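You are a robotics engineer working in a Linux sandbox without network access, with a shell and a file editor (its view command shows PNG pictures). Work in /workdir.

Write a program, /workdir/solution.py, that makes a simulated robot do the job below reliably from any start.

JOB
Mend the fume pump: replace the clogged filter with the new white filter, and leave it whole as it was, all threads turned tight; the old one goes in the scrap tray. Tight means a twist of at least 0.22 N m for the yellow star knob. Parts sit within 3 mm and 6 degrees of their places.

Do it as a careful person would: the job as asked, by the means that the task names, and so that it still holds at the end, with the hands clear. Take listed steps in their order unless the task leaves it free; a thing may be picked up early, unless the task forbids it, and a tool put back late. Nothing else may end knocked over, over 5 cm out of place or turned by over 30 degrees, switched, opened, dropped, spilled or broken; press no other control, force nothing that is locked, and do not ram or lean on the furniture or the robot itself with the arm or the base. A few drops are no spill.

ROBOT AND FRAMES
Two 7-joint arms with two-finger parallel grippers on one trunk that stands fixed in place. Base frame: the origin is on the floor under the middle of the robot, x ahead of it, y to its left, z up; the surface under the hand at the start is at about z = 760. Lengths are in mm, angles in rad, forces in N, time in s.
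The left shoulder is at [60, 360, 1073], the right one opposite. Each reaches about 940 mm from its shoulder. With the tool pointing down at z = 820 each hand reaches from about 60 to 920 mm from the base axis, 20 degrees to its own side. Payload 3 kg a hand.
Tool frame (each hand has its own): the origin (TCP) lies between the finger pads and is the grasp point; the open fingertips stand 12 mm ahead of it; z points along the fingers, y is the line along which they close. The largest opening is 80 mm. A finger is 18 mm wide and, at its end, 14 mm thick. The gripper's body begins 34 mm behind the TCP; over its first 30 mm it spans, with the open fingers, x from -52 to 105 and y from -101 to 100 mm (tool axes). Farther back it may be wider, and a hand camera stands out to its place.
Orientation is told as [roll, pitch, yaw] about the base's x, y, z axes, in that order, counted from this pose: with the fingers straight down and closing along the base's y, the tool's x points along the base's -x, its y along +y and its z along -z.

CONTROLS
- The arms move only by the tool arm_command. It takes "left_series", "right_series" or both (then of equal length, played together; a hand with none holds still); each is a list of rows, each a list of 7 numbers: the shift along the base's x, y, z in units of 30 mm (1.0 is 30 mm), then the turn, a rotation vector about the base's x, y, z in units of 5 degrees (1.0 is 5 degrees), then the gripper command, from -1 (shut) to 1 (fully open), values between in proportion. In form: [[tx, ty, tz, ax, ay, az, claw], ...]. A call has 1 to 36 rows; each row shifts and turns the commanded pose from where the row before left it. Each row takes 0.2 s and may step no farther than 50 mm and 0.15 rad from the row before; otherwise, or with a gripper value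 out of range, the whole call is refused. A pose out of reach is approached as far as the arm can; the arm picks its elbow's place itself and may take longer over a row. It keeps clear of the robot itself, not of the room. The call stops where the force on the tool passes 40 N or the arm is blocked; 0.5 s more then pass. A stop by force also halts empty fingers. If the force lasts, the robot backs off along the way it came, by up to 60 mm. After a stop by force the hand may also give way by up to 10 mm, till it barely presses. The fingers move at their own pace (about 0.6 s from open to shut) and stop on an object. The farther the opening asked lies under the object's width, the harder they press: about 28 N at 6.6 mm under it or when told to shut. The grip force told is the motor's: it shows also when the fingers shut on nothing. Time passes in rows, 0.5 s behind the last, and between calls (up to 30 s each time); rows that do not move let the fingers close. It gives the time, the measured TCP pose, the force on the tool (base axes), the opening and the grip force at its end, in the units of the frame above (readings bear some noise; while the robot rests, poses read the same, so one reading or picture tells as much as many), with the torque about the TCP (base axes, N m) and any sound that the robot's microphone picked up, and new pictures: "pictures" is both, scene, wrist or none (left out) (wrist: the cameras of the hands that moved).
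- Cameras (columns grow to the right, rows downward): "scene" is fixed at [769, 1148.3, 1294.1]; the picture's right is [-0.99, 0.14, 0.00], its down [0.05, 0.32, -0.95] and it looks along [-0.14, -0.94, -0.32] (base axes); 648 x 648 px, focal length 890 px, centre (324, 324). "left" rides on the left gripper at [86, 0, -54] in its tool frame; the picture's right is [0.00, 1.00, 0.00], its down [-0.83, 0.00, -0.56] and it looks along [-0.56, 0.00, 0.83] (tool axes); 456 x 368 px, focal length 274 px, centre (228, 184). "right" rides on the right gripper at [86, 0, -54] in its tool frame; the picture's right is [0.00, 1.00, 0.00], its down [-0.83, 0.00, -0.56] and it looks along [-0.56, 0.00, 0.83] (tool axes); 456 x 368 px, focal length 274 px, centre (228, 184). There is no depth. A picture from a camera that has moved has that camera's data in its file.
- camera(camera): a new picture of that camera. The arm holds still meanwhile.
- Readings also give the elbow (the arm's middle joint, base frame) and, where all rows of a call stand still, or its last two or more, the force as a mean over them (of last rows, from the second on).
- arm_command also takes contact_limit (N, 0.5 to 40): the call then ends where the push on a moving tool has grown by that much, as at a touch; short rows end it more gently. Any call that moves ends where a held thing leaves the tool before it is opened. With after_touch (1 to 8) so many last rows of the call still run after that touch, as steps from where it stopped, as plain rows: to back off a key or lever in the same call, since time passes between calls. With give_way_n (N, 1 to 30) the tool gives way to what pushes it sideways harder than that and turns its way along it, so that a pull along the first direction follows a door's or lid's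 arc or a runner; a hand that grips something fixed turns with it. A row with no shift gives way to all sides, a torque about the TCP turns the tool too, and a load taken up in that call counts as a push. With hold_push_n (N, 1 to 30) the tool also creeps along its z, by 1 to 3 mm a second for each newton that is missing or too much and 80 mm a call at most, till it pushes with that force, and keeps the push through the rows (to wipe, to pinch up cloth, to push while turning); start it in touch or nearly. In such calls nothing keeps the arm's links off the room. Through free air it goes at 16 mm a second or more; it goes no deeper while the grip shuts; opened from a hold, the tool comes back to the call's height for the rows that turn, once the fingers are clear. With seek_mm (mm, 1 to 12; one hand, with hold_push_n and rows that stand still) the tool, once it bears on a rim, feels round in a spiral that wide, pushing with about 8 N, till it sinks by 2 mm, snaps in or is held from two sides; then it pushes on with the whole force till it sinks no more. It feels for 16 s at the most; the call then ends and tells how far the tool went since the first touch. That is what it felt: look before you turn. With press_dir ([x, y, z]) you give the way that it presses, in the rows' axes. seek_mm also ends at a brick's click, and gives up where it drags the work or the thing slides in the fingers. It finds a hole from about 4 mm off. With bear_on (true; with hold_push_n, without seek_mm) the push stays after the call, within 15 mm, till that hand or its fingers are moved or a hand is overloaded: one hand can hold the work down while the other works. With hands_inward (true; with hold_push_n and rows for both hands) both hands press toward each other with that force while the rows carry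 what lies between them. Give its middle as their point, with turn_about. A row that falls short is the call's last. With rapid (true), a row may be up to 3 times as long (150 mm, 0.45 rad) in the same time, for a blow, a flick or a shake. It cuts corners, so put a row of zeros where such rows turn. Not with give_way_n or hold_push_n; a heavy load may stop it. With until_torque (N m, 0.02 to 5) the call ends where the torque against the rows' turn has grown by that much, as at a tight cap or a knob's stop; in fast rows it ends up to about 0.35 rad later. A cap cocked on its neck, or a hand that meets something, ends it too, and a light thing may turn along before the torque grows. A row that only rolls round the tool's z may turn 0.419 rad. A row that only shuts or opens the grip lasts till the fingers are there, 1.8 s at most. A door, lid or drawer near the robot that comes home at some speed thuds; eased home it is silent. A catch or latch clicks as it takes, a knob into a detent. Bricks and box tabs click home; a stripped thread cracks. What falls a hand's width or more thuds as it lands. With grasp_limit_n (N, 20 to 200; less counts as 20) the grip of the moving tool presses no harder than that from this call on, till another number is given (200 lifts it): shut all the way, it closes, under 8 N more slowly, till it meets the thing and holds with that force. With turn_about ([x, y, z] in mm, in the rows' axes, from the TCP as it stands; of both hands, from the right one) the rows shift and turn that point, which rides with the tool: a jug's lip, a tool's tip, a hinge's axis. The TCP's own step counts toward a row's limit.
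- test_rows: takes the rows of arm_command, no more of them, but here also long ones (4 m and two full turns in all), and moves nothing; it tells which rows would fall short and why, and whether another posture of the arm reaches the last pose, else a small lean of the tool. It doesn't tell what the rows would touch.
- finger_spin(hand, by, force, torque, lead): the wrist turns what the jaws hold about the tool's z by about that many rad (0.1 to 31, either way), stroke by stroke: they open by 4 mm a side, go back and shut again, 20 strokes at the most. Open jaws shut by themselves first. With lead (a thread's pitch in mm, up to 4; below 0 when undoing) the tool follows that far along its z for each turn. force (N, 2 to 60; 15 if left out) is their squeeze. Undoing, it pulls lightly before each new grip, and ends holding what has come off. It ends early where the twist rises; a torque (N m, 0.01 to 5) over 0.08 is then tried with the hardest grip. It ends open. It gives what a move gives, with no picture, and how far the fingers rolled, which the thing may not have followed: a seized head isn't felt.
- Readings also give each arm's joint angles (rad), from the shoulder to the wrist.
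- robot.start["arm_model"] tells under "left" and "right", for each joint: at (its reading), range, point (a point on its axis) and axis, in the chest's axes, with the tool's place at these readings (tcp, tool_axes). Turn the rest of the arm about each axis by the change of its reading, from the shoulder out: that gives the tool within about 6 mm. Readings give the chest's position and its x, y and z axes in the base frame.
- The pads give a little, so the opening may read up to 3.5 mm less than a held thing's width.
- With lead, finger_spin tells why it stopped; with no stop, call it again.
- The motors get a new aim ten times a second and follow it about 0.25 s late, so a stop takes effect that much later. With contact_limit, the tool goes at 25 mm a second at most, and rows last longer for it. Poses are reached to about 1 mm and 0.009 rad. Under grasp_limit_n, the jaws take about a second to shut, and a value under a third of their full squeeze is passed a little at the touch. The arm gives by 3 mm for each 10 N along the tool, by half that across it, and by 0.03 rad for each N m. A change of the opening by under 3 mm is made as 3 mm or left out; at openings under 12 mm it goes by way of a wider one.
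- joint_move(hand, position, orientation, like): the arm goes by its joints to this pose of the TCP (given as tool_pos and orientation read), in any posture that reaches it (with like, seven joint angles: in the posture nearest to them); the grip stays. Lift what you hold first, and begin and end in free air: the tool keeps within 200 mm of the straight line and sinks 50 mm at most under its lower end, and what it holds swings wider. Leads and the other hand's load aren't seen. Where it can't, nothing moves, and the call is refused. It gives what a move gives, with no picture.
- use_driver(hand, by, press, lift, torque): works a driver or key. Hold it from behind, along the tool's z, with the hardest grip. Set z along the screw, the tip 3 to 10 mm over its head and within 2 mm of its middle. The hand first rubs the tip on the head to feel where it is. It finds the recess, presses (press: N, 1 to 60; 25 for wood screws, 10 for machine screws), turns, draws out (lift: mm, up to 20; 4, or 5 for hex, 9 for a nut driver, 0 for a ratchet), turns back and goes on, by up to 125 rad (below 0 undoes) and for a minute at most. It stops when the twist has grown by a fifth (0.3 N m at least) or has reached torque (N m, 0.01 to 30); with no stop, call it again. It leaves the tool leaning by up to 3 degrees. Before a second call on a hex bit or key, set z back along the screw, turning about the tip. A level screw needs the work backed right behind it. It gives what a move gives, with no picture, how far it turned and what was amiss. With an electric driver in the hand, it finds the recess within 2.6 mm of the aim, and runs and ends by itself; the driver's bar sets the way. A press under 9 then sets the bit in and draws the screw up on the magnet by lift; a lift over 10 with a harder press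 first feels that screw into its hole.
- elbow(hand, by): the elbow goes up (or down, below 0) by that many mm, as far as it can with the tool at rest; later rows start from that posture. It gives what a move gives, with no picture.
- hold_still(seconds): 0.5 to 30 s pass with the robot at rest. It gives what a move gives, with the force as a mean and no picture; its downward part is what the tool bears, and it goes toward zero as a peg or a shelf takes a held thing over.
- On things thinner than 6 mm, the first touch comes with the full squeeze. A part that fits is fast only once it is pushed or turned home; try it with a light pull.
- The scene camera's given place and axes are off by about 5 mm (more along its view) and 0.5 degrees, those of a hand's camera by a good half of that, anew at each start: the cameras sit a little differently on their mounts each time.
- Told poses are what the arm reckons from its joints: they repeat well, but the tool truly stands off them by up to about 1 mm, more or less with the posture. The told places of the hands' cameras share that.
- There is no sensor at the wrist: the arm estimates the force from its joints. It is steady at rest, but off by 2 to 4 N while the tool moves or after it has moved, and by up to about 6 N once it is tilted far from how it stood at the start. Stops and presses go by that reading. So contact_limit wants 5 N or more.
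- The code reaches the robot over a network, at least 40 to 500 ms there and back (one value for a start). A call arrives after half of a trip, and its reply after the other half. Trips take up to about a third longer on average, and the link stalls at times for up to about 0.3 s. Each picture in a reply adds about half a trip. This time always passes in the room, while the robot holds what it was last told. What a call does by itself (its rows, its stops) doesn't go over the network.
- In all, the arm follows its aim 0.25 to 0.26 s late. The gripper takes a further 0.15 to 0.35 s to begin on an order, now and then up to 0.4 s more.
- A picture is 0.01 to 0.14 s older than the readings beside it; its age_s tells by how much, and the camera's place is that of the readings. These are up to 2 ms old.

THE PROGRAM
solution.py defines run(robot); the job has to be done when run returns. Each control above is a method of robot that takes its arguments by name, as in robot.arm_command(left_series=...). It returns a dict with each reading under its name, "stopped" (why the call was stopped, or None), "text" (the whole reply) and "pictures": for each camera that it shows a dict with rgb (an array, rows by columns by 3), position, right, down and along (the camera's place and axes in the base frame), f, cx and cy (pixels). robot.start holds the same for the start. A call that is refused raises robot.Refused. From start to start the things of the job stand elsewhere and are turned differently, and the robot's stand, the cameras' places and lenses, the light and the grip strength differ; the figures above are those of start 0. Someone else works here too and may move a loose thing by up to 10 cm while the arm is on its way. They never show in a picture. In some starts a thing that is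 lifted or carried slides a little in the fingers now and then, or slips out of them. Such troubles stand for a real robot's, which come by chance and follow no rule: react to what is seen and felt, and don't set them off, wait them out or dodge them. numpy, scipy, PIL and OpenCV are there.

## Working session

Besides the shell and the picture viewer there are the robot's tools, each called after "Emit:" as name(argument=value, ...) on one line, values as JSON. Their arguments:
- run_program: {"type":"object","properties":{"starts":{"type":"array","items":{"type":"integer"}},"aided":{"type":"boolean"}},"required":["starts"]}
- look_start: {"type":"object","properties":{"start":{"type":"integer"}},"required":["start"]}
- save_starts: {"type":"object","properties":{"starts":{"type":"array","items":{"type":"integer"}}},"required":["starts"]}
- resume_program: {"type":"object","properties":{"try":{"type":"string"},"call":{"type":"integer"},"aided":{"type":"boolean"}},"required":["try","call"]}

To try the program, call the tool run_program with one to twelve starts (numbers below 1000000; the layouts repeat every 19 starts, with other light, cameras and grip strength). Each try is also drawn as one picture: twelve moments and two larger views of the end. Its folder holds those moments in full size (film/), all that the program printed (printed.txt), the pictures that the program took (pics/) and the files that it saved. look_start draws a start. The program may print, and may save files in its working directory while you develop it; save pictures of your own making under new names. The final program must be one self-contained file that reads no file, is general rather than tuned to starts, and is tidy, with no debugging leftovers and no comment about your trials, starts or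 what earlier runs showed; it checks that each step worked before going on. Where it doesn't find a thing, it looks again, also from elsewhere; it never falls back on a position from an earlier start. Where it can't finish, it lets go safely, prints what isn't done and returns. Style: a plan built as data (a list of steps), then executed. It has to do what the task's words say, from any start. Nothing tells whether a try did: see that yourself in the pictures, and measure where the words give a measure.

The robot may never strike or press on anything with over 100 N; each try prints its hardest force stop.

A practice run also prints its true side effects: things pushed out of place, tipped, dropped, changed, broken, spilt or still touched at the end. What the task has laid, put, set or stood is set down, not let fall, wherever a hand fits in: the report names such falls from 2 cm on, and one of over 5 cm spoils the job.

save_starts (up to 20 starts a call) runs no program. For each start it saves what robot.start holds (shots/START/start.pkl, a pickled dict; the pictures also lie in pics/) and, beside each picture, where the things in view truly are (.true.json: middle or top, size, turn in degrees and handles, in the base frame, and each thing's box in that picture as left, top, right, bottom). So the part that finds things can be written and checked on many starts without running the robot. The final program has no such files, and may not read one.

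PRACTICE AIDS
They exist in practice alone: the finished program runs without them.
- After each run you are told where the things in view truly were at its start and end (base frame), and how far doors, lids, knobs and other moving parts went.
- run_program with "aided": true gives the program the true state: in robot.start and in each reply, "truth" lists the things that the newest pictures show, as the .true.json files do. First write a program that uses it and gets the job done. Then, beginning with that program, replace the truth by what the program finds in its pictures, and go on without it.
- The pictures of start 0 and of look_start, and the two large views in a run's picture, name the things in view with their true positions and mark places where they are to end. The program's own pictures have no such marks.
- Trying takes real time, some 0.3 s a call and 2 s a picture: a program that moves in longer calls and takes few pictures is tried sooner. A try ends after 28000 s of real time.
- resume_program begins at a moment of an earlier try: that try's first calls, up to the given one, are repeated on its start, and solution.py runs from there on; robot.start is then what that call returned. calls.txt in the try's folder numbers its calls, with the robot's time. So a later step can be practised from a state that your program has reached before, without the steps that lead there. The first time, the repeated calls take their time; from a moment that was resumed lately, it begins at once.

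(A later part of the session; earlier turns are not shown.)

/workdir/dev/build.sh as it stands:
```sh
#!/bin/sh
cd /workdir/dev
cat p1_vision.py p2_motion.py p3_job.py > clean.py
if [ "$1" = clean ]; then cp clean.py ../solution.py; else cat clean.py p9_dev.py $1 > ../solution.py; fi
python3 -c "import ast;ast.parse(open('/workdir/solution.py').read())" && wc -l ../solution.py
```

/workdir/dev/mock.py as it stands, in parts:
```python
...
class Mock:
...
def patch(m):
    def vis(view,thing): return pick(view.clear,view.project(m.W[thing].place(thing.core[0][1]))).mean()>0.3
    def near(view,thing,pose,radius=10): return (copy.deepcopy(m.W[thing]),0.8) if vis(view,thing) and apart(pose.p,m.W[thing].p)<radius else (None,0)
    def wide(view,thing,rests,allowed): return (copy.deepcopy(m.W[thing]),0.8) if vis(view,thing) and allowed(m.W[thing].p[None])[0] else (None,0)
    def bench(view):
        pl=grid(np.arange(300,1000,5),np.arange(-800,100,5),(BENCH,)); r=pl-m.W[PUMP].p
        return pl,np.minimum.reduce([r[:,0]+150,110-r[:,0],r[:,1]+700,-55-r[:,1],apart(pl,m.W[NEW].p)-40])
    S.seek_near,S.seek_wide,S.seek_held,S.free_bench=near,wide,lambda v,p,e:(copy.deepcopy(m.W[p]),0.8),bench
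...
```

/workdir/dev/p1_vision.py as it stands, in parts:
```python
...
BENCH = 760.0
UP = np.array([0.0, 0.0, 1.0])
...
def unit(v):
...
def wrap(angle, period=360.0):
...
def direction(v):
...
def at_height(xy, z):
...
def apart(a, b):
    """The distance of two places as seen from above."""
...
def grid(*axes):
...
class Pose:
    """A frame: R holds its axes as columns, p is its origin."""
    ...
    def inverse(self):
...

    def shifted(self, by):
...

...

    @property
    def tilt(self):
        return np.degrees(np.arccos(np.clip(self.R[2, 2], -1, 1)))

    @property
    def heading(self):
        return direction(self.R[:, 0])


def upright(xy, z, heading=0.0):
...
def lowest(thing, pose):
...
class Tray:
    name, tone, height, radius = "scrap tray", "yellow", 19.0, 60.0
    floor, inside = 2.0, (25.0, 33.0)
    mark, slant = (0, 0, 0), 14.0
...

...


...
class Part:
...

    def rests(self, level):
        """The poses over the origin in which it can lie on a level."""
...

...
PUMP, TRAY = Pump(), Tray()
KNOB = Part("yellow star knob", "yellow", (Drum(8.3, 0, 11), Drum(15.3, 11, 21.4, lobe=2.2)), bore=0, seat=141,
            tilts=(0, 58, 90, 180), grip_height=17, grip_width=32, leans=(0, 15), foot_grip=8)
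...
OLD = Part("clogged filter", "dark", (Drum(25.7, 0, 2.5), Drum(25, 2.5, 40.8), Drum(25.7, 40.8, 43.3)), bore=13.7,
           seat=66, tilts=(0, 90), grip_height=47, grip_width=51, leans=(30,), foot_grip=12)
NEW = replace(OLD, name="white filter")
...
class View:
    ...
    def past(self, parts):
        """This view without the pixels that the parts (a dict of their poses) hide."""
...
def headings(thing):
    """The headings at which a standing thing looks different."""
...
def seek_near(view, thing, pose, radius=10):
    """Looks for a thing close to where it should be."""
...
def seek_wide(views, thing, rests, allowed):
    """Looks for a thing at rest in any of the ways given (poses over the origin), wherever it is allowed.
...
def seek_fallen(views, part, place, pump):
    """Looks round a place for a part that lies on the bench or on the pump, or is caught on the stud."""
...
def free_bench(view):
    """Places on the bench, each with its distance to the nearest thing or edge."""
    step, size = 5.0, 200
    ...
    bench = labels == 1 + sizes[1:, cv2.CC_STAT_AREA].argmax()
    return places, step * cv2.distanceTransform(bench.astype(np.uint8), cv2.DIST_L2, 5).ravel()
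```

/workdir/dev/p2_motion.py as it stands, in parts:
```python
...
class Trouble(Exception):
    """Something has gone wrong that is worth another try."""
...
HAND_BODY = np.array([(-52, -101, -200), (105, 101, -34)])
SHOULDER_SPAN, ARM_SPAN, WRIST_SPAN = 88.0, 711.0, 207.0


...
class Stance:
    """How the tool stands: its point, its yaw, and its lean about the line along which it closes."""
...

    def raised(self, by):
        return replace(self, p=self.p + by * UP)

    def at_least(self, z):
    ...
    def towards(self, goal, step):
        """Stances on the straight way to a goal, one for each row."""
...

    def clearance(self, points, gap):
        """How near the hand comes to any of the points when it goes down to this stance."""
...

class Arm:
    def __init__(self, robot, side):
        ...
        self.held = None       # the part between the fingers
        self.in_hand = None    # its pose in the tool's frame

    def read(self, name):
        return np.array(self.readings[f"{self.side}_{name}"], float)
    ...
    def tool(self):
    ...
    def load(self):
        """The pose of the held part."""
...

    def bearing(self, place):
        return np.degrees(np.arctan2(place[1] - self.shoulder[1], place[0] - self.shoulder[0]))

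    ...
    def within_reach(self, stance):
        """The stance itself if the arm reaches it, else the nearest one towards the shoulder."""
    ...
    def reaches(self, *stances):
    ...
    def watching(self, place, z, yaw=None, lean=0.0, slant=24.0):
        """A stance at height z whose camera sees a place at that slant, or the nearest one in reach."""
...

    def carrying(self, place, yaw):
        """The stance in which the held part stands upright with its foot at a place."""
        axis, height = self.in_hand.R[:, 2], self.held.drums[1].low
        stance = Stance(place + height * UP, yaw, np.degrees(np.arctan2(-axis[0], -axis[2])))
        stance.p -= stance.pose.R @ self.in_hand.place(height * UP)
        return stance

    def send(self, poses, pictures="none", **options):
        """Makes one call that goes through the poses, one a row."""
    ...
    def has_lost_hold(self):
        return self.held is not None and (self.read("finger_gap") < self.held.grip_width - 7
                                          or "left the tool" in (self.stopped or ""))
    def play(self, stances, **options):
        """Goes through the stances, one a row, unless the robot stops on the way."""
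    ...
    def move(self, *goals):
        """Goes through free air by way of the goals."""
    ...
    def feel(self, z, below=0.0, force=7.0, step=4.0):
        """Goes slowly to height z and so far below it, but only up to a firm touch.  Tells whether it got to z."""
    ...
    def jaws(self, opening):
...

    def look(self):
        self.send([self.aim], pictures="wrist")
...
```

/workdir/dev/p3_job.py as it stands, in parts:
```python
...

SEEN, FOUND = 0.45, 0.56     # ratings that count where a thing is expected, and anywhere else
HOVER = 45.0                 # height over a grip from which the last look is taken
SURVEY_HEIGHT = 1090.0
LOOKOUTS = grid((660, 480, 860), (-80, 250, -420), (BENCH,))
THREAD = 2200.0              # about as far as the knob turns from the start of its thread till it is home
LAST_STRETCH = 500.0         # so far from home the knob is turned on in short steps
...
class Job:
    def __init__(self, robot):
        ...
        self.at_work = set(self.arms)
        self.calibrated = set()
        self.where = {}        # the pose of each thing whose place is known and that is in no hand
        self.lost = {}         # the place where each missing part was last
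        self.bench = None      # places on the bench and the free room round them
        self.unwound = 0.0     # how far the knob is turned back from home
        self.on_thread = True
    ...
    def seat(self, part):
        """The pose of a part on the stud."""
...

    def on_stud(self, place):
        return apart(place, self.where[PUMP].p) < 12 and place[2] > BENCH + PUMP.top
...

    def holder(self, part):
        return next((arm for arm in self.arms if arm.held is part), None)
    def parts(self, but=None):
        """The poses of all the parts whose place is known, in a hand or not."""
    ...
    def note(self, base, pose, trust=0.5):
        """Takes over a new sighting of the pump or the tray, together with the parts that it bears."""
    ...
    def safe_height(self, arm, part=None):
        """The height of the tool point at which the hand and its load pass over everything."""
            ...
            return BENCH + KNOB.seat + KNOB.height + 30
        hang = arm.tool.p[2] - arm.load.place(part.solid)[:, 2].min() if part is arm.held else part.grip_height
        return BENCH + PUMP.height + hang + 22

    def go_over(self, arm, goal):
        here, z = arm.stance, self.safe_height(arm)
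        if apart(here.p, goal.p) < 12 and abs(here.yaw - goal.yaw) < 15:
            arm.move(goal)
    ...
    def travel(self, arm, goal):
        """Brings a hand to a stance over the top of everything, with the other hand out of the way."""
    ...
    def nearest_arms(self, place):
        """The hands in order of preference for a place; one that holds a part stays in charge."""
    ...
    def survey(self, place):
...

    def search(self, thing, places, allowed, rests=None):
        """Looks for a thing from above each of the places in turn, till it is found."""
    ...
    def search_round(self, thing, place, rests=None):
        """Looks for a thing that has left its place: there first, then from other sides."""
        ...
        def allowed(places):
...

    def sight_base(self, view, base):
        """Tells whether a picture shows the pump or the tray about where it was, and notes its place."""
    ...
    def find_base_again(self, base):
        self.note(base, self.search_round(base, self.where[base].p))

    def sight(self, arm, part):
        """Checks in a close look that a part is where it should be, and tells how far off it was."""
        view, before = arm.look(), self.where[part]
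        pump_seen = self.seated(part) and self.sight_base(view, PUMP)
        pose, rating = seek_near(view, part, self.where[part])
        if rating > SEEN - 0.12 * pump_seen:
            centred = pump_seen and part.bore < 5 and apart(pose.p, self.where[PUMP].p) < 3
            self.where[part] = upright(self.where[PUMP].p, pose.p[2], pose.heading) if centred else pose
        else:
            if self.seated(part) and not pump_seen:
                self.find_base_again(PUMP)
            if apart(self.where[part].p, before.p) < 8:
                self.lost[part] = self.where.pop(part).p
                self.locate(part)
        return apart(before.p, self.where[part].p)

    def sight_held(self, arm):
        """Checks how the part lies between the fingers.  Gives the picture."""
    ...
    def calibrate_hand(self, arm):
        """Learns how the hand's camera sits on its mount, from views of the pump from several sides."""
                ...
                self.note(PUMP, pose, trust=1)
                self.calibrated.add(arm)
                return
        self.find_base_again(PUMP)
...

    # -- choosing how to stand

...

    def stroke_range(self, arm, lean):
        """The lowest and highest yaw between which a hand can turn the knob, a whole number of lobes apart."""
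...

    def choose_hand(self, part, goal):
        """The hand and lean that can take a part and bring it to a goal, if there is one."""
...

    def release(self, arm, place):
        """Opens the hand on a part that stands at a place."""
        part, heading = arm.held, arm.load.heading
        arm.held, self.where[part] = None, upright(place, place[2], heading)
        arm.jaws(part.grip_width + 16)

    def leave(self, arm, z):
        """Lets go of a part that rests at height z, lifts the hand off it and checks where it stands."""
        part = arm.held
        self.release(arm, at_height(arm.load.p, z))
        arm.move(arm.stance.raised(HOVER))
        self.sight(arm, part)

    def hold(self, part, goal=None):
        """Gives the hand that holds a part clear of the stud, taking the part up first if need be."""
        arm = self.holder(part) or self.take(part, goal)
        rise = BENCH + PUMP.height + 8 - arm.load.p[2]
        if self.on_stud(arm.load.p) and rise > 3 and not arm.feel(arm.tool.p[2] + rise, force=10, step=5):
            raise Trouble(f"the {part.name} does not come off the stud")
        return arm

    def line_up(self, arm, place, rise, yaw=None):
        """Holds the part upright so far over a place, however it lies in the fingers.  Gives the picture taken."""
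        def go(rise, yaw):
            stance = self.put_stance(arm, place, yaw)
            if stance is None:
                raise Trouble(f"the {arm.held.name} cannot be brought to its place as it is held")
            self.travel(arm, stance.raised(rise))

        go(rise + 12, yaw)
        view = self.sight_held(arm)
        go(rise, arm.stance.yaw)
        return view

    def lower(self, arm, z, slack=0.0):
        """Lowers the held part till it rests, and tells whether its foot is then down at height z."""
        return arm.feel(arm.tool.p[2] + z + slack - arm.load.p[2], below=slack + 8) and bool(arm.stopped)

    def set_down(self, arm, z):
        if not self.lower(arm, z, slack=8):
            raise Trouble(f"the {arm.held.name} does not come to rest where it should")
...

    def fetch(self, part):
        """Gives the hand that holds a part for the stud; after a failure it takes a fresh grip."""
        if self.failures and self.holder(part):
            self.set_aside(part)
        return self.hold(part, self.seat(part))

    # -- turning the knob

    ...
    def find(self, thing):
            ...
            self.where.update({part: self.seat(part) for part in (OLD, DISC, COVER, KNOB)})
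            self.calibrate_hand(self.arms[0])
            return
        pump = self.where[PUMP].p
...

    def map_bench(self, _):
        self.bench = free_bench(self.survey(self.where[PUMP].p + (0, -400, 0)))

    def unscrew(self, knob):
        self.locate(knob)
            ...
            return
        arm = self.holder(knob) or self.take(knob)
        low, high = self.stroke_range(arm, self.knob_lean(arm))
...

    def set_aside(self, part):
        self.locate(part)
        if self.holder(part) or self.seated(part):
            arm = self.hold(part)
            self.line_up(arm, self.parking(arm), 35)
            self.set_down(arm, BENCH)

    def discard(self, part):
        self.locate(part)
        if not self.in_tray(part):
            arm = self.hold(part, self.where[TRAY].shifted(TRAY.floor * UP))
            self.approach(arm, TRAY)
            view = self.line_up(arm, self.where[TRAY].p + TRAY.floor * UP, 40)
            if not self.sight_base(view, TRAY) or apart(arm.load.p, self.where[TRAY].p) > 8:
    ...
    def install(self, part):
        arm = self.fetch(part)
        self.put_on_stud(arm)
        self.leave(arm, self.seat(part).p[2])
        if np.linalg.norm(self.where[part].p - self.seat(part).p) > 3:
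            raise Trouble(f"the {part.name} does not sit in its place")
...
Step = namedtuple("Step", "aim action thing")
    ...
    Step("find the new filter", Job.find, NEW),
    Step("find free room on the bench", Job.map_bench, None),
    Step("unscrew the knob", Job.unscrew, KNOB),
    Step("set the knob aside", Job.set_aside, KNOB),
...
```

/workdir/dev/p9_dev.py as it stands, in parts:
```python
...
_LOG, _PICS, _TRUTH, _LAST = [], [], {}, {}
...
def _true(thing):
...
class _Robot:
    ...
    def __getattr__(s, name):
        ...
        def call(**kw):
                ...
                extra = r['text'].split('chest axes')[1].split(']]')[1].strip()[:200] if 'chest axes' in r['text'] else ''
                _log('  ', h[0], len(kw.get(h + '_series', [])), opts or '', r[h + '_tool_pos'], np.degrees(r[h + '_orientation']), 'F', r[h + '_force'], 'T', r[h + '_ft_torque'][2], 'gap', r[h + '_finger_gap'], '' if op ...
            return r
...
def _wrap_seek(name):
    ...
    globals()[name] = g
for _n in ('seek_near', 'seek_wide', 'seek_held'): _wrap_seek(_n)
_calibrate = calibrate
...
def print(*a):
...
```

View /workdir/tmp/z.png

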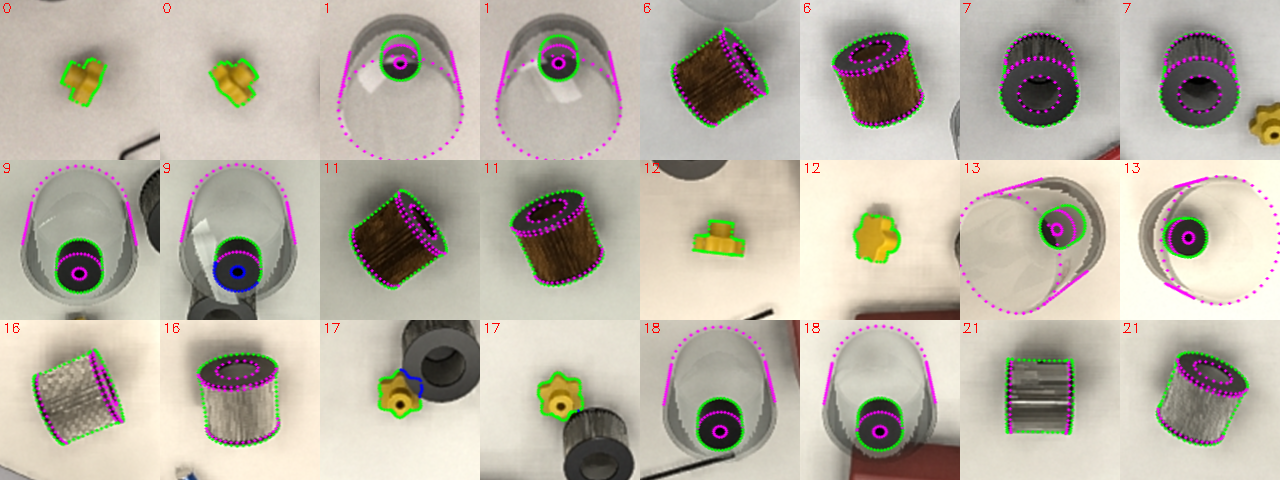

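```bash
cd /workdir/dev; python3 - <<'E'
def edit(f):
    global s, name
    name=f; s=open(f).read()
def rep(a,b):
    global s
    assert s.count(a)==1,(s.count(a),a)
    s=s.replace(a,b)
def between(a,b,new):
    global s
    i=s.index(a); j=s.index(b,i); s=s[:i]+new+s[j:]
def save(): open(name,'w').write(s)

edit('p1_vision.py')
rep('''    @property
    def heading(self):''','''    @property
    def upside_down(self):
        return self.tilt > 120

    @property
    def heading(self):''')
rep('''    def rests(self, level):''','''    def width(self, by_foot):
        return 2 * self.drums[0].radius if by_foot else self.grip_width

    def rests(self, level):''')
rep('''    """Places on the bench, each with its distance to the nearest thing or edge."""''','''    """Rows of x, y and room: free places on the bench, each with its distance to the nearest thing or edge."""''')
rep('''    return places, step * cv2.distanceTransform(bench.astype(np.uint8), cv2.DIST_L2, 5).ravel()''',
'''    room = step * cv2.distanceTransform(bench.astype(np.uint8), cv2.DIST_L2, 5).ravel()
    return np.c_[places[:, :2], room][room > 12]''')
save()

edit('p2_motion.py')
rep('''SHOULDER_SPAN, ARM_SPAN, WRIST_SPAN = 88.0, 711.0, 207.0
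''','''FINGERTIP = 12.0
SHOULDER_SPAN, ARM_SPAN, WRIST_SPAN = 88.0, 711.0, 207.0


def righting_lean(in_hand):
    """The lean at which a part with this pose in the tool's frame stands upright."""
    return np.degrees(np.arctan2(-in_hand.R[0, 2], -in_hand.R[2, 2]))


def bearable(lean, z):
    """The lean nearest to the given one at which the hand's body clears the bench, its tool point at height z."""
    sides, depth = np.abs(HAND_BODY[:, 0]), -HAND_BODY[1, 2]
    back, forth = np.degrees(np.arccos(np.maximum((BENCH + 8 - z) / np.hypot(sides, depth), -1)) - np.arctan2(sides, depth))
    return np.clip(lean, -min(back, 55), min(forth, 48))
''')
rep('''    def raised(self, by):''','''    @property
    def underside(self):
        """Points along the lower edges of the hand's body."""
        return self.pose.place(grid(HAND_BODY[:, 0], np.linspace(*HAND_BODY[:, 1], 9), HAND_BODY[1:, 2]))

    def backed_off(self, by):
        return replace(self, p=self.pose.place(-by * UP))

    def raised(self, by):''')
between('    def clearance(','class Arm:','''    def clearance(self, points, box):
        """How near a box in the tool's frame comes to any of the points when it goes down to this stance."""
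        local = np.concatenate([self.raised(z).pose.local(points) for z in (0, 15, 30, 45, 60)])
        return np.linalg.norm(local - np.clip(local, *box), axis=1).min()


''')
rep('''        self.in_hand = None    # its pose in the tool's frame
''','''        self.in_hand = None    # its pose in the tool's frame
        self.by_foot = False   # whether it was taken upside down
''')
rep('''        return np.degrees(np.arctan2(place[1] - self.shoulder[1], place[0] - self.shoulder[0]))''','''        return direction(place - self.shoulder)''')
between('    def carrying(','    def send(','''    def carrying(self, place, yaw):
        """The stance in which the held part rests at a place, as upright as the hand can bring it there."""
        neck = self.held.drums[1].low * UP
        stance = Stance(place + neck, yaw, bearable(righting_lean(self.in_hand), place[2] + self.held.grip_height))
        stance.p -= stance.pose.R @ self.in_hand.place(neck)
        return stance.raised(place[2] - lowest(self.held, stance.pose @ self.in_hand))

''')
rep('''    def bearing(self, place):''','''    @property
    def foot(self):
        """The height of the held part's lowest point."""
        return lowest(self.held, self.load)

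    def bearing(self, place):''')
rep('''self.read("finger_gap") < self.held.grip_width - 7''','''self.read("finger_gap") < self.held.width(self.by_foot) - 7''')
rep('''    def look(self):''','''    def grip(self, part, pose):
        """Shuts the jaws on a part, which they square up and centre."""
        self.jaws(0)
        if abs(self.read("finger_gap") - part.width(pose.upside_down)) > 5:
            raise Trouble(f"the fingers did not get hold of the {part.name}")
        pose, local = pose, self.tool.inverse() @ pose
        axis = local.R[:, 2]
        R = Rotation.from_rotvec(np.cross(axis, unit(axis * (1, 0, 1)))).as_matrix()
        self.in_hand = Pose(R @ local.R, (R @ local.p) * (1, 0, 1))
        self.held, self.by_foot = part, pose.upside_down

    def let_go(self):
        width, self.held = self.held.width(self.by_foot), None
        self.jaws(width + 16)

    def look(self):'''.replace('pose, local = pose, self','local = self'))
save()

edit('p3_job.py')
rep('''SEEN, FOUND = 0.45, 0.56 ''','''SEEN, FOUND = 0.45, 0.58 ''')
rep('''THREAD = 2200.0 ''','''ROUND_ABOUT = np.array([(0, 0, 0), (0, -160, 0), (0, 160, 0), (130, 0, 0), (0, -340, 0)])
ANY_LEAN = (0, 15, -15, 22, 30, -30, -40, -48)
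THREAD = 2200.0 ''')
rep('''        self.calibrated = set()
''','''        self.ready = set()     # the hands whose cameras are calibrated
''')
rep('''        self.bench = None      # places on the bench and the free room round them
''','''        self.bench = np.empty((0, 3))   # free places on the bench: x, y and the room round them
''')
between('    def on_stud(','    def holder(','''    def goal(self, part):
        return self.where[TRAY].shifted(TRAY.floor * UP) if part is OLD else self.seat(part)

    def on_stud(self, place):
        return apart(place, self.where[PUMP].p) < 25 and place[2] > BENCH + PUMP.top + 2

    def seated(self, part):
        return part in self.where and self.on_stud(self.where[part].p)

    def in_tray(self, part):
        middle = self.where[TRAY].local(self.where[part].place(part.height / 2 * UP)) if part in self.where else None
        return middle is not None and np.all(np.abs(middle) < TRAY.inside)

''')
rep('''        hang = arm.tool.p[2] - arm.load.place(part.solid)[:, 2].min() if part is arm.held else part.grip_height
''','''        hang = arm.tool.p[2] - arm.foot if part is arm.held else part.grip_height
''')
rep('''        here, z = arm.stance, self.safe_height(arm)
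''','''        here = arm.stance
        dip = max(stance.p[2] - stance.underside[:, 2].min() for stance in (here, goal))
        z = max(self.safe_height(arm), BENCH + PUMP.height + dip + 18)
''')
between('    def search(','    def sight_base(','''    def search(self, thing, places, allowed):
        """Looks for a standing thing from above each of the places in turn, till it is found."""
        rests = [upright((0, 0), BENCH, heading) for heading in headings(thing)]
        for place in places:
            pose, rating = seek_wide([self.survey(place).past(self.parts(but=thing))], thing, rests, allowed)
            if rating > (SEEN if thing is PUMP else FOUND):
                return pose
        raise Trouble(f"the {thing.name} is nowhere to be seen")

    def look_round(self, part, place):
        """Looks at a place from two sides for a part that may lie in any way.  Gives its pose and the rating."""
        arm, views = self.nearest_arms(place)[0], []
        if arm not in self.ready:
            self.prepare(arm)
        others = {other: pose for other, pose in self.parts().items() if not self.seated(other)}
        for swing in (-35, 65):
            yaw = arm.bearing(place) + arm.sense * swing
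            self.travel(arm, arm.watching(at_height(place, BENCH + 30), 1030, yaw, slant=27))
            views.append(arm.look().past(others))
        return seek_fallen(views, part, place, self.where[PUMP])

    def locate(self, part):
        """Finds a part again if it has been moved or has fallen: where it was last, then round about."""
        if part not in self.lost:
            return
        for place in self.lost[part] + ROUND_ABOUT:
            pose, rating = self.look_round(part, place)
            if rating > SEEN and apart(pose.p, place) > 90:
                pose, rating = self.look_round(part, pose.p)
            if rating > FOUND:
                pose = upright(pose.p, pose.p[2], pose.heading) if pose.tilt < 3 else pose
                gap = lowest(part, pose) - BENCH
                self.where[part] = pose.shifted(-gap * UP) if gap < 1.5 else pose
                del self.lost[part]
                return
        raise Trouble(f"the {part.name} is nowhere to be seen")

    def look_afresh(self, part):
        self.lost[part] = self.where.pop(part).p
        self.locate(part)

''')
rep('''        self.note(base, self.search_round(base, self.where[base].p))
''','''        last = self.where[base].p
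        self.note(base, self.search(base, last + ROUND_ABOUT, lambda places: apart(places, last) < 170))
''')
between('    def sight(self','    def sight_held(','''    def sight(self, arm, part):
        """Checks in a close look whether a part is about where it should be; if not, finds it again."""
        view, before = arm.look(), self.where[part]
        pump_seen = self.seated(part) and self.sight_base(view, PUMP)
        pose, rating = seek_near(view, part, self.where[part])
        if rating > SEEN - 0.12 * pump_seen:
            centred = pump_seen and part.bore < 5 and pose.tilt < 1 and apart(pose.p, self.where[PUMP].p) < 3
            self.where[part] = upright(self.where[PUMP].p, pose.p[2], pose.heading) if centred else pose
            return apart(before.p, pose.p) < 8
        if self.seated(part) and not pump_seen:
            self.find_base_again(PUMP)
        if apart(self.where[part].p, before.p) < 8:
            self.look_afresh(part)
        return False

''')
rep('''                self.calibrated.add(arm)
''','')
between('    # -- choosing how to stand','    def stroke_range(','''    def prepare(self, arm):
        """Gets a hand ready for work: calibrates its camera and maps the free bench on its side of the pump."""
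        self.calibrate_hand(arm)
        self.travel(arm, arm.watching(self.where[PUMP].p + (0, -100 - 300 * arm.sense, 0), SURVEY_HEIGHT))
        self.bench = np.r_[self.bench, free_bench(arm.look())]
        self.ready.add(arm)

    # -- choosing how to stand

    def handy_yaw(self, arm, place):
        """The yaw to prefer over a place; it changes from try to try."""
        return arm.bearing(place) + arm.sense * (0, 0, 50, -40)[self.failures % 4]

    def off_the_bench(self, stance):
        """Tells whether the hand's body stays over the bench and over whatever lies about on it."""
        low = stance.underside[stance.underside[:, 2] < BENCH + 20]
        return all(point[2] > BENCH + 6 and np.any(apart(self.bench, point) < 5) for point in low)

    def first_clear(self, arm, part, stances, pose):
        """The first of the stances for a part at a pose that is in reach and clear of all things, or None."""
        on_stud, z = self.on_stud(pose.p), self.safe_height(arm, part)
        points = [there.place(thing.solid) for thing, there in self.where.items()
                  if thing is not part and not (on_stud and self.seated(thing))]
        points = np.concatenate(points if on_stud else points + [self.where[PUMP].place(PUMP.stud)])
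        spread = min(part.width(pose.upside_down) + 26, 80) / 2 + 18
        fingers = ((-12, -spread, -34), (12, spread, FINGERTIP))
        return next((stance for stance in stances
                     if arm.reaches(stance, stance.at_least(z)) and self.off_the_bench(stance)
                     and stance.clearance(points, HAND_BODY) > 7 and stance.clearance(points, fingers) > 4), None)

    def grip_stance(self, arm, part, pose, leans, yaw=None):
        """The handiest stance in which to take a part at a pose, or None.

        A part on its side is taken across its axis, the knob by its flats, and an overturned part by its foot.
        """
        def awkwardness(stance):
            in_hand = stance.pose.inverse() @ pose
            lean = righting_lean(in_hand)
            lean, wish = (wrap(180 - lean), 15) if pose.upside_down else (lean, part.leans[0])
            tilt_left = abs(lean - bearable(lean, BENCH + part.grip_height))
            return max(tilt_left - 10, 0) + 0.25 * abs(stance.lean) + 0.3 * abs(lean - wish) \\
                + 80 * abs(in_hand.R[1, 2]) + 0.01 * abs(stance.yaw - yaw)

        yaw = self.handy_yaw(arm, pose.p) if yaw is None else yaw
        yaws = arm.yaws(pose.p)
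        if 20 < pose.tilt < 160 or part is KNOB:
            first, period = (direction(pose.R[:, 2]), 180) if 20 < pose.tilt < 160 else (pose.heading, 60)
            yaws = np.arange(yaws[0] + (first - yaws[0]) % period, yaws[-1], period)
        point = pose.place((part.foot_grip - FINGERTIP if pose.upside_down else part.grip_height) * UP)
        stances = [Stance(point, angle, lean).at_least(lowest(part, pose) + 16.5) for lean in leans for angle in yaws]
        stances = [stance for stance in stances if stance.clearance(pose.place(part.solid), HAND_BODY) > 3]
        return self.first_clear(arm, part, sorted(stances, key=awkwardness), pose)

    def put_stance(self, arm, place, yaw=None):
        """A stance in which the held part stands at a place, or None."""
        yaw = self.handy_yaw(arm, place) if yaw is None else yaw
        stances = (arm.carrying(place, angle) for angle in sorted(arm.yaws(place), key=lambda angle: abs(angle - yaw)))
        return self.first_clear(arm, arm.held, stances, upright(place, place[2]))

''')
between('    def choose_hand(','    def release(','''    def choose_grip(self, part, pose, goal=None):
        """The hand and stance with which to take a part at a pose (and bring it straight to a goal), or None."""
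        if goal:
            choices = [(lean,) for lean in part.leans if pose.tilt < 3]
        else:
            choices = [part.leans if self.on_stud(pose.p) else ANY_LEAN]
        for arm in self.nearest_arms((goal or pose).p):
            for leans in choices:
                stance = self.grip_stance(arm, part, pose, leans)
                if stance and (not goal or self.grip_stance(arm, part, goal, leans)
                               and (part is not KNOB or np.ptp(self.stroke_range(arm, *leans)) > 100)):
                    return arm, stance
        return None

    def parking(self, arm):
        """A place on free bench for the held part, from which it can go on to its goal."""
        part, room = arm.held, self.bench[:, 2]
        cost = apart(self.bench, self.where[PUMP].p) + 4 * np.maximum(95 - room, 0)
        free = room > 55
        for thing, pose in self.where.items():
            if not self.seated(thing):
                cost += 4 * np.maximum(70 + part.height + thing.height - apart(self.bench, pose.p), 0)
                free &= apart(self.bench, pose.p) > part.radius + thing.radius + 45
        for xy in self.bench[free][np.argsort(cost[free])][::5]:
            pose = upright(xy, BENCH)
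            if self.put_stance(arm, pose.p) and self.choose_grip(part, pose, self.goal(part)):
                return pose.p
        raise Trouble(f"there is no free place for the {part.name}")

    # -- taking and letting go

    def take(self, part, goal=None):
        """Closes a hand on a part, after a close look at it; gives that hand."""
        for _ in range(6):
            self.locate(part)
            pose = self.where[part]
            arm, stance = self.choose_grip(part, pose, goal) or (None, None)
            if arm is None:
                raise Trouble(f"no hand can take the {part.name} as it lies")
            unready = set(self.arms if pose.upside_down else [arm]) - self.ready
            if unready:
                self.prepare(unready.pop())
                continue
            arm.opening = min(part.width(pose.upside_down) + 26, 80)
            self.travel(arm, stance.raised(HOVER))
            stance = self.sight(arm, part) and self.grip_stance(arm, part, self.where[part], [stance.lean], stance.yaw)
            if stance:
                self.travel(arm, stance.raised(HOVER - 15))
                if not arm.feel(stance.p[2], force=8):
                    raise Trouble(f"the hand met something on its way down to the {part.name}")
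                self.grip(arm, part)
                return arm
        raise Trouble(f"the {part.name} does not stay in its place")

    def grip(self, arm, part):
        arm.grip(part, self.where[part])
        del self.where[part]

''')
between('    def release(','    def line_up(','''    def release(self, arm, place):
        """Opens the hand on a part that stands at a place."""
        self.where[arm.held] = upright(place, place[2], arm.load.heading)
        arm.let_go()

    def leave(self, arm, z):
        """Lets go of a part that rests at height z, lifts the hand off it and checks how it stands."""
        part, tilt = arm.held, arm.load.tilt
        self.release(arm, at_height(arm.load.p, z))
        arm.move(arm.stance.raised(HOVER))
        if tilt > 10:
            self.look_afresh(part)
        else:
            self.sight(arm, part)

    def hold(self, part, goal=None):
        """Gives the hand that holds a part clear of the stud, taking the part up first if need be."""
        arm = self.holder(part) or self.take(part, goal)
        rise = BENCH + PUMP.height + 8 - arm.foot
        if self.on_stud(arm.load.p) and rise > 3 and not arm.feel(arm.tool.p[2] + rise, force=10, step=5):
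            raise Trouble(f"the {part.name} does not come off the stud")
        return arm

    def turn_over(self, giver):
        """Passes a part that is held by its foot to the other hand, fingertips to fingertips.  Gives that hand."""
        part, taker = giver.held, next(arm for arm in self.arms if arm is not giver)
        offer = Stance(at_height(self.where[PUMP].p + (-60, -150, 0), 1050), 90 * giver.sense, 90)
        self.travel(giver, replace(offer, lean=0))
        giver.move(offer)
        meet = Stance(giver.load.place(max(part.grip_height, part.foot_grip + FINGERTIP + 3) * UP), -offer.yaw, 90)
        self.at_work.add(taker)
        taker.opening = part.grip_width + 26
        taker.move(replace(meet.backed_off(140), lean=0), meet.backed_off(140), meet.backed_off(30))
        taker.play(taker.stance.towards(meet, 4), contact_limit=8)
        taker.grip(part, giver.load)
        giver.let_go()
        giver.move(offer.backed_off(60))
        self.travel(taker, replace(meet, lean=righting_lean(taker.in_hand)))
        return taker

''')
rep('z + slack - arm.load.p[2], below','z + slack - arm.foot, below')
between('    def fetch(','    # -- turning the knob','''    def fetch(self, part):
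        """Gives the hand that holds a part for its goal.  After a failure the part is first stood on free bench."""
        if self.failures:
            self.set_aside(part)
        return self.hold(part, self.goal(part))

''')
rep('''            self.calibrate_hand(self.arms[0])
''','''            self.prepare(self.arms[0])
''')
between('    def map_bench(','    def unscrew(','')
rep('''    Step("find free room on the bench", Job.map_bench, None),
''','')
assert s.count('self.take(knob)')==2; s=s.replace('self.take(knob)','self.take(knob, self.seat(knob))')
between('    def set_aside(','    def discard(','''    def set_aside(self, part):
        """Stands a part upright on free bench.  One that lies on its side may need more than one go."""
        for _ in range(4):
            arm = self.hold(part)
            if arm.by_foot:
                arm = self.turn_over(arm)
            self.line_up(arm, self.parking(arm), 35)
            self.set_down(arm, BENCH)
            if self.where[part].tilt < 3:
                return
        raise Trouble(f"the {part.name} does not stand upright")

''')
rep('''            arm = self.hold(part, self.where[TRAY].shifted(TRAY.floor * UP))
''','''            arm = self.fetch(part)
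''')
rep('self.line_up(arm, self.where[TRAY].p + TRAY.floor * UP, 40)','self.line_up(arm, self.goal(part).p, 40)')
rep('''        if np.linalg.norm(self.where[part].p - self.seat(part).p) > 3:''','''        if np.linalg.norm(self.where[part].p - self.seat(part).p) > 3 or self.where[part].tilt > 5:''')
save()
edit('p1_vision.py')
rep('floor, inside = 2.0, (25.0, 33.0)','floor, inside = 2.0, (25.0, 33.0, 33.0)')
save()
E
grep -n "upside_down" p2_motion.py
```

```text
207:        if abs(self.read("finger_gap") - part.width(pose.upside_down)) > 5:
213:        self.held, self.by_foot = part, pose.upside_down
```

```bash
cd /workdir/dev; python3 - <<'E'
s=open('p2_motion.py').read()
s=s.replace('def grip(self, part, pose):','def grip(self, part, pose, by_foot=False):').replace('part.width(pose.upside_down)','part.width(by_foot)').replace('self.held, self.by_foot = part, pose.upside_down','self.held, self.by_foot = part, by_foot')
open('p2_motion.py','w').write(s)
s=open('p3_job.py').read()
s=s.replace('arm.grip(part, self.where[part])\n','arm.grip(part, self.where[part], self.where[part].upside_down)\n')
open('p3_job.py','w').write(s)
s=open('mock.py').read()
s=s.replace("if vis(view,thing) and allowed(","if vis(view[0],thing) and allowed(")
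s=s.replace("        return pl,np.minimum.reduce([r[:,0]+150,110-r[:,0],r[:,1]+700,-55-r[:,1],apart(pl,m.W[NEW].p)-40])","        room=np.minimum.reduce([r[:,0]+150,110-r[:,0],r[:,1]+700,-55-r[:,1],apart(pl,m.W[NEW].p)-40]); return np.c_[pl[:,:2],room][room>12]")
open('mock.py','w').write(s)
s=open('p9_dev.py').read()
s=s.replace("for _n in ('seek_near', 'seek_wide', 'seek_held'): _wrap_seek(_n)","""_seek_wide = seek_wide
for _n in ('seek_near', 'seek_wide', 'seek_held', 'seek_fallen'): _wrap_seek(_n)
_logged_wide = seek_wide
def seek_wide(views, *a): return (_seek_wide if len(views) > 1 else _logged_wide)(views, *a)""")
s=s.replace("np.degrees(r[h + '_orientation'])","np.degrees(r[h + '_orientation'])")
open('p9_dev.py','w').write(s)
E
./build.sh; OMP_NUM_THREADS=1 python3 mock.py 0 3 9 10 11 12
cat > e10.py <<'E'

# ---- practice: let each part fall once, with a tilt
_DROPS = {}
def _maybe_drop(job, arm, phase):
    part = arm.held
    rng = np.random.default_rng(int(abs(job.where[PUMP].p[0] * 1000 + job.where[PUMP].heading * 1e4)) + len(part.name))
    if part not in _DROPS: _DROPS[part] = 'on' if part in (NEW, OLD) else rng.choice(['off', 'on'])
    if _DROPS[part] != phase or job.failures: return
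    _DROPS[part] = 'done'
    place = job.where[PUMP].p + (rng.uniform(-50, 0), -rng.uniform(170, 330), 0)
    lean = rng.choice([60, 80, 100, 120])
    st = arm.within_reach(Stance(at_height(place, 985), arm.bearing(place) + arm.sense * rng.choice([75, 90, 105]), 0))
    job.travel(arm, st); arm.move(replace(st, lean=lean))
    low = replace(st, lean=lean)
    pts = np.concatenate([p.place(t.solid) for t, p in job.where.items()] + [job.where[PUMP].place(PUMP.stud)])
    big = np.array([(-70, -110, -260), (110, 110, 90)])
    while low.p[2] > 880 and low.raised(-10).clearance(pts, big) > 5: low = low.raised(-10)
    arm.move(low)
    arm.held = None; arm.jaws(80)
    arm.move(replace(st, lean=lean)); arm.move(st); _log('DROP', part.name, lean, low.p)
    arm.held = part; arm.jaws(0)
_parking, _approach, _locate = Job.parking, Job.approach, Job.locate
def parking(job, arm):
    _maybe_drop(job, arm, 'off'); p = _parking(job, arm); _log('PARK', arm.side, p); return p
def approach(job, arm, base):
    _maybe_drop(job, arm, 'on'); return _approach(job, arm, base)
def locate(job, part):
    was = part in job.lost; _locate(job, part)
    if was: builtins.print(f"  [{_LAST['time_s']:.0f}] found", part.name, round(job.where[part].tilt), job.where[part].place(part.height / 2 * UP).round(), _true(part)[5:])
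Job.parking, Job.approach, Job.locate = parking, approach, locate
E
./build.sh e10.py
```

```text
1455 ../solution.py
The pump is mended.
0 [735.  20.] t=542 calls=254 pics=40 tq=0.44 fir(-54,-176)y18l30 dir(-90,-295)y8l0 cor(-55,-455)y-7l0 knr(10,-295)y7l0
The pump is mended.
3 [585.  20.] t=534 calls=252 pics=40 tq=0.48 fir(-96,-115)y32l30 dir(50,-230)y15l0 cor(15,-405)y-3l0 knr(-35,-240)y16l0
The pump is mended.
9 [785.  20.] t=787 calls=321 pics=40 tq=0.52 fir(-1,-122)y60l30 dir(50,-240)y-40l15 cor(15,-410)y-2l15 knr(-45,-250)y11l15
The pump is mended.
10 [785. -80.] t=544 calls=256 pics=40 tq=0.52 fir(-93,-177)y9l30 dir(30,-155)y69l0 cor(-50,-420)y-12l0 knr(15,-260)y2l0
The pump is mended.
11 [635. -80.] t=536 calls=251 pics=40 tq=0.44 fir(6,-136)y54l30 dir(50,-255)y2l0 cor(15,-420)y-13l0 knr(-50,-260)y2l0
The pump is mended.
12 [735. -80.] t=537 calls=251 pics=40 tq=0.52 fir(39,-150)y30l30 dir(50,-250)y2l0 cor(10,-410)y-11l0 knr(-55,-250)y3l0
1485 ../solution.py
```

Emit:
run_program(starts=[3,0,10,14], aided=true)

```text
start 3: the program ran to its end; ended at 1542 s after 378 calls; force stops 1, the hardest at 54 N; side effects: none; picture: runs/016_start3/film.png
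truly, at the start (base frame, mm): white filter middle [489.0, -95.0, 782.0], turned 102.0 degrees; clamp disc middle [585.0, 20.0, 877.0], turned -90.0 degrees; clear cover middle [585.0, 20.0, 861.0], turned -90.0 degrees; yellow star knob middle [585.0, 20.0, 912.0], turned -90.0 degrees; clogged filter middle [585.0, 20.0, 848.0], turned -90.0 degrees; scrap tray top [615.0, 265.0, 762.0], turned -90.0 degrees; fume pump middle [585.0, 57.0, 836.0], turned -90.0 degrees; hex key middle [715.0, -140.0, 762.0], turned -85.0 degrees; scrap tray middle [615.0, 265.0, 770.0], turned -90.0 degrees; marker pen middle [715.0, -300.0, 769.0], turned -94.0 degrees; cooling tray middle [800.0, -80.0, 768.0], turned -90.0 degrees; pasted lamp board middle [780.0, -280.0, 762.0], turned -98.0 degrees; cross screwdriver middle [725.0, 260.0, 772.0], turned -87.0 degrees; reflow plate dial middle [867.0, -278.0, 785.0], turned to 0.0 degrees (shut 0.0, open 120.0); bolt middle [778.0, 38.0, 768.0], turned 28.0 degrees; nut middle [747.0, 131.0, 765.0], turned -90.0 degrees
truly, at the end (base frame, mm): white filter middle [564.0, -154.0, 794.0], turned -175.0 degrees; clamp disc middle [595.0, -321.0, 767.0], turned -118.0 degrees; clear cover middle [576.0, 431.0, 800.0], turned 43.0 degrees; yellow star knob middle [542.0, -266.0, 773.0], turned -127.0 degrees; clogged filter middle [612.0, 265.0, 784.0], turned -127.0 degrees; scrap tray top [615.0, 265.0, 762.0], turned -90.0 degrees; scrap tray middle [615.0, 265.0, 770.0], turned -90.0 degrees; parts scale tare button middle [734.0, 405.0, 779.0], slid to -0.0 (shut 0.0, open 2.0); aa battery middle [736.0, -516.0, 767.0], turned -104.0 degrees
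truly, parts that move: reflow plate dial turns from 0 (shut) to 120 (open) degrees: 0 at the start, 0 to 0 on the way, 0 at the end; parts scale tare button slides from 0 (shut) to 2 (open) mm: -0 at the start, -0 to -0 on the way, -0 at the end; cell tester button slides from 0 (shut) to 7 (open) mm: -0 at the start, -0 to -0 on the way, -0 at the end; cell tester contact slides from 0 (shut) to 7 (open) mm: -0 at the start, -0 to -0 on the way, -0 at the end; top drawer unit drawer slides from 0 (shut) to 455 (open) mm: 0 at the start, 0 to 0 on the way, 0 at the end
[186] Trouble with the step 'set the knob aside': the yellow star knob has slipped out of the fingers.
  [199] found yellow star knob 59 [ 526. -167.  773.] [527.0, -168.0, 773.0] yaw -155.0 tilt 58
  [236] found yellow star knob 60 [ 561. -215.  773.] [561.0, -215.0, 773.0] yaw -145.0 tilt 58
  [269] found yellow star knob 0 [ 557. -225.  771.] [557.0, -225.0, 771.0] yaw -126.0 tilt 0
[305] Trouble with the step 'set the cover aside': the clear cover has slipped out of the fingers.
  [318] found clear cover 148 [ 476. -239.  801.] [477.0, -239.0, 802.0] yaw 10.0 tilt 148
  [477] found clogged filter 0 [585.  20. 847.] [585.0, 20.0, 848.0] yaw -90.0 tilt 0
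[522] Trouble with the step 'put the clogged filter in the scrap tray': the left hand did not get through.
[539] Trouble with the step 'put the clogged filter in the scrap tray': the clogged filter does not come to rest where it should.
[544] Trouble with the step 'put the clogged filter in the scrap tray': the clogged filter cannot be brought to its place as it is held.
[551] Trouble with the step 'put the clogged filter in the scrap tray': the left hand did not get through.
[638] Trouble with the step 'fit the new filter': the white filter has slipped out of the fingers.
[858] Trouble with the step 'fit the new filter': the white filter is nowhere to be seen.
[1103] Trouble with the step 'fit the new filter': the white filter is nowhere to be seen.
[1339] Trouble with the step 'fit the new filter': the white filter is nowhere to be seen.
[1538] Trouble with the step 'fit the new filter': the right hand did not get through.
[1542] Not done: fit the new filter; put the clamp disc back; put the cover back; screw the knob on tight.

start 0: the program ran to its end; ended at 183 s after 82 calls; force stops 0; side effects: none; picture: runs/016_start0/film.png
truly, at the start (base frame, mm): white filter middle [681.0, -156.0, 782.0], turned 121.0 degrees; clamp disc middle [735.0, 20.0, 877.0], turned -90.0 degrees; clear cover middle [735.0, 20.0, 861.0], turned -90.0 degrees; yellow star knob middle [735.0, 20.0, 912.0], turned -90.0 degrees; clogged filter middle [735.0, 20.0, 848.0], turned -90.0 degrees; scrap tray top [765.0, 265.0, 762.0], turned -90.0 degrees; marker pen middle [865.0, -300.0, 769.0], turned -94.0 degrees; hex key middle [865.0, -140.0, 762.0], turned -85.0 degrees; fume pump middle [735.0, 57.0, 836.0], turned -90.0 degrees; pasted lamp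 board middle [930.0, -280.0, 762.0], turned -98.0 degrees
truly, at the end (base frame, mm): white filter middle [677.0, -148.0, 782.0], turned 118.0 degrees; clamp disc middle [735.0, 20.0, 877.0], turned -90.0 degrees; clear cover middle [735.0, 20.0, 861.0], turned -90.0 degrees; yellow star knob middle [687.0, -191.0, 773.0], turned 149.0 degrees; clogged filter middle [735.0, 20.0, 848.0], turned -90.0 degrees; scrap tray top [765.0, 265.0, 762.0], turned -90.0 degrees
truly, parts that move: cell tester button slides from 0 (shut) to 7 (open) mm: -0 at the start, -0 to -0 on the way, -0 at the end; parts scale tare button slides from 0 (shut) to 2 (open) mm: -0 at the start, -0 to -0 on the way, -0 at the end; reflow plate dial turns from 0 (shut) to 120 (open) degrees: 0 at the start, 0 to 0 on the way, 0 at the end; cell tester contact slides from 0 (shut) to 7 (open) mm: -0 at the start, -0 to -0 on the way, -0 at the end
[161] Trouble with the step 'set the knob aside': the yellow star knob has slipped out of the fingers.
  [172] found yellow star knob 61 [ 688. -190.  773.] [687.0, -191.0, 773.0] yaw 149.0 tilt 60
[172] Trouble with the step 'set the knob aside': no hand can take the yellow star knob as it lies.
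[176] Trouble with the step 'set the knob aside': no hand can take the yellow star knob as it lies.
[178] Trouble with the step 'set the knob aside': no hand can take the yellow star knob as it lies.
[179] Trouble with the step 'set the knob aside': no hand can take the yellow star knob as it lies.
[183] Not done: set the knob aside; set the cover aside; set the clamp disc aside; put the clogged filter in the scrap tray; fit the new filter; put the clamp disc back; put the cover back; screw the knob on tight.

start 10: the program ran to its end; ended at 1045 s after 213 calls; force stops 0; side effects: pump clogged on the floor; pump clogged was dropped, not set down; picture: runs/016_start10/film.png
truly, at the start (base frame, mm): white filter middle [692.0, -257.0, 782.0], turned -141.0 degrees; clamp disc middle [785.0, -80.0, 877.0], turned -90.0 degrees; clear cover middle [785.0, -80.0, 861.0], turned -90.0 degrees; yellow star knob middle [785.0, -80.0, 912.0], turned -90.0 degrees; clogged filter middle [785.0, -80.0, 848.0], turned -90.0 degrees; scrap tray top [815.0, 165.0, 762.0], turned -90.0 degrees
truly, at the end (base frame, mm): white filter middle [692.0, -257.0, 782.0], turned -141.0 degrees; clamp disc middle [800.0, -633.0, 767.0], turned -152.0 degrees; clear cover middle [729.0, -488.0, 800.0], turned -122.0 degrees; yellow star knob middle [805.0, -332.0, 771.0], turned -88.0 degrees; clogged filter middle [460.0, -339.0, 26.0], turned 135.0 degrees; scrap tray top [815.0, 165.0, 762.0], turned -90.0 degrees
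truly, parts that move: cell tester button slides from 0 (shut) to 7 (open) mm: -0 at the start, -0 to -0 on the way, -0 at the end; parts scale tare button slides from 0 (shut) to 2 (open) mm: -0 at the start, -0 to -0 on the way, -0 at the end; reflow plate dial turns from 0 (shut) to 120 (open) degrees: 0 at the start, 0 to 0 on the way, 0 at the end; cell tester contact slides from 0 (shut) to 7 (open) mm: -0 at the start, -0 to -0 on the way, -0 at the end
[192] Trouble with the step 'set the cover aside': the right hand did not get through.
[287] Trouble with the step 'put the clogged filter in the scrap tray': the clogged filter has slipped out of the fingers.
[480] Trouble with the step 'put the clogged filter in the scrap tray': the clogged filter is nowhere to be seen.
[659] Trouble with the step 'put the clogged filter in the scrap tray': the clogged filter is nowhere to be seen.
[846] Trouble with the step 'put the clogged filter in the scrap tray': the clogged filter is nowhere to be seen.
[1026] Trouble with the step 'put the clogged filter in the scrap tray': the clogged filter is nowhere to be seen.
[1045] Not done: put the clogged filter in the scrap tray; fit the new filter; put the clamp disc back; put the cover back; screw the knob on tight.

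start 14: the program ran to its end; ended at 182 s after 82 calls; force stops 0; side effects: none; picture: runs/016_start14/film.png
truly, at the start (base frame, mm): white filter middle [632.0, -142.0, 782.0], turned 171.0 degrees; clamp disc middle [685.0, -30.0, 877.0], turned -90.0 degrees; clear cover middle [685.0, -30.0, 861.0], turned -90.0 degrees; yellow star knob middle [685.0, -30.0, 912.0], turned -90.0 degrees; clogged filter middle [685.0, -30.0, 848.0], turned -90.0 degrees; scrap tray top [715.0, 215.0, 762.0], turned -90.0 degrees; scrap tray middle [715.0, 215.0, 770.0], turned -90.0 degrees; fume pump middle [685.0, 7.0, 836.0], turned -90.0 degrees
truly, at the end (base frame, mm): white filter middle [631.0, -136.0, 782.0], turned 173.0 degrees; clamp disc middle [685.0, -31.0, 877.0], turned -90.0 degrees; clear cover middle [685.0, -31.0, 861.0], turned -90.0 degrees; yellow star knob middle [626.0, -173.0, 776.0], turned 3.0 degrees; clogged filter middle [685.0, -31.0, 848.0], turned -90.0 degrees; scrap tray top [715.0, 215.0, 762.0], turned -90.0 degrees
truly, parts that move: cell tester button slides from 0 (shut) to 7 (open) mm: -0 at the start, -0 to -0 on the way, -0 at the end; parts scale tare button slides from 0 (shut) to 2 (open) mm: -0 at the start, -0 to -0 on the way, -0 at the end; reflow plate dial turns from 0 (shut) to 120 (open) degrees: 0 at the start, 0 to 0 on the way, 0 at the end; cell tester contact slides from 0 (shut) to 7 (open) mm: -0 at the start, -0 to -0 on the way, -0 at the end
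[160] Trouble with the step 'set the knob aside': the yellow star knob has slipped out of the fingers.
  [171] found yellow star knob 88 [ 625. -173.  775.] [626.0, -173.0, 776.0] yaw 3.0 tilt 90
[171] Trouble with the step 'set the knob aside': no hand can take the yellow star knob as it lies.
[176] Trouble with the step 'set the knob aside': no hand can take the yellow star knob as it lies.
[177] Trouble with the step 'set the knob aside': no hand can take the yellow star knob as it lies.
[179] Trouble with the step 'set the knob aside': no hand can take the yellow star knob as it lies.
[182] Not done: set the knob aside; set the cover aside; set the clamp disc aside; put the clogged filter in the scrap tray; fit the new filter; put the clamp disc back; put the cover back; screw the knob on tight.
```

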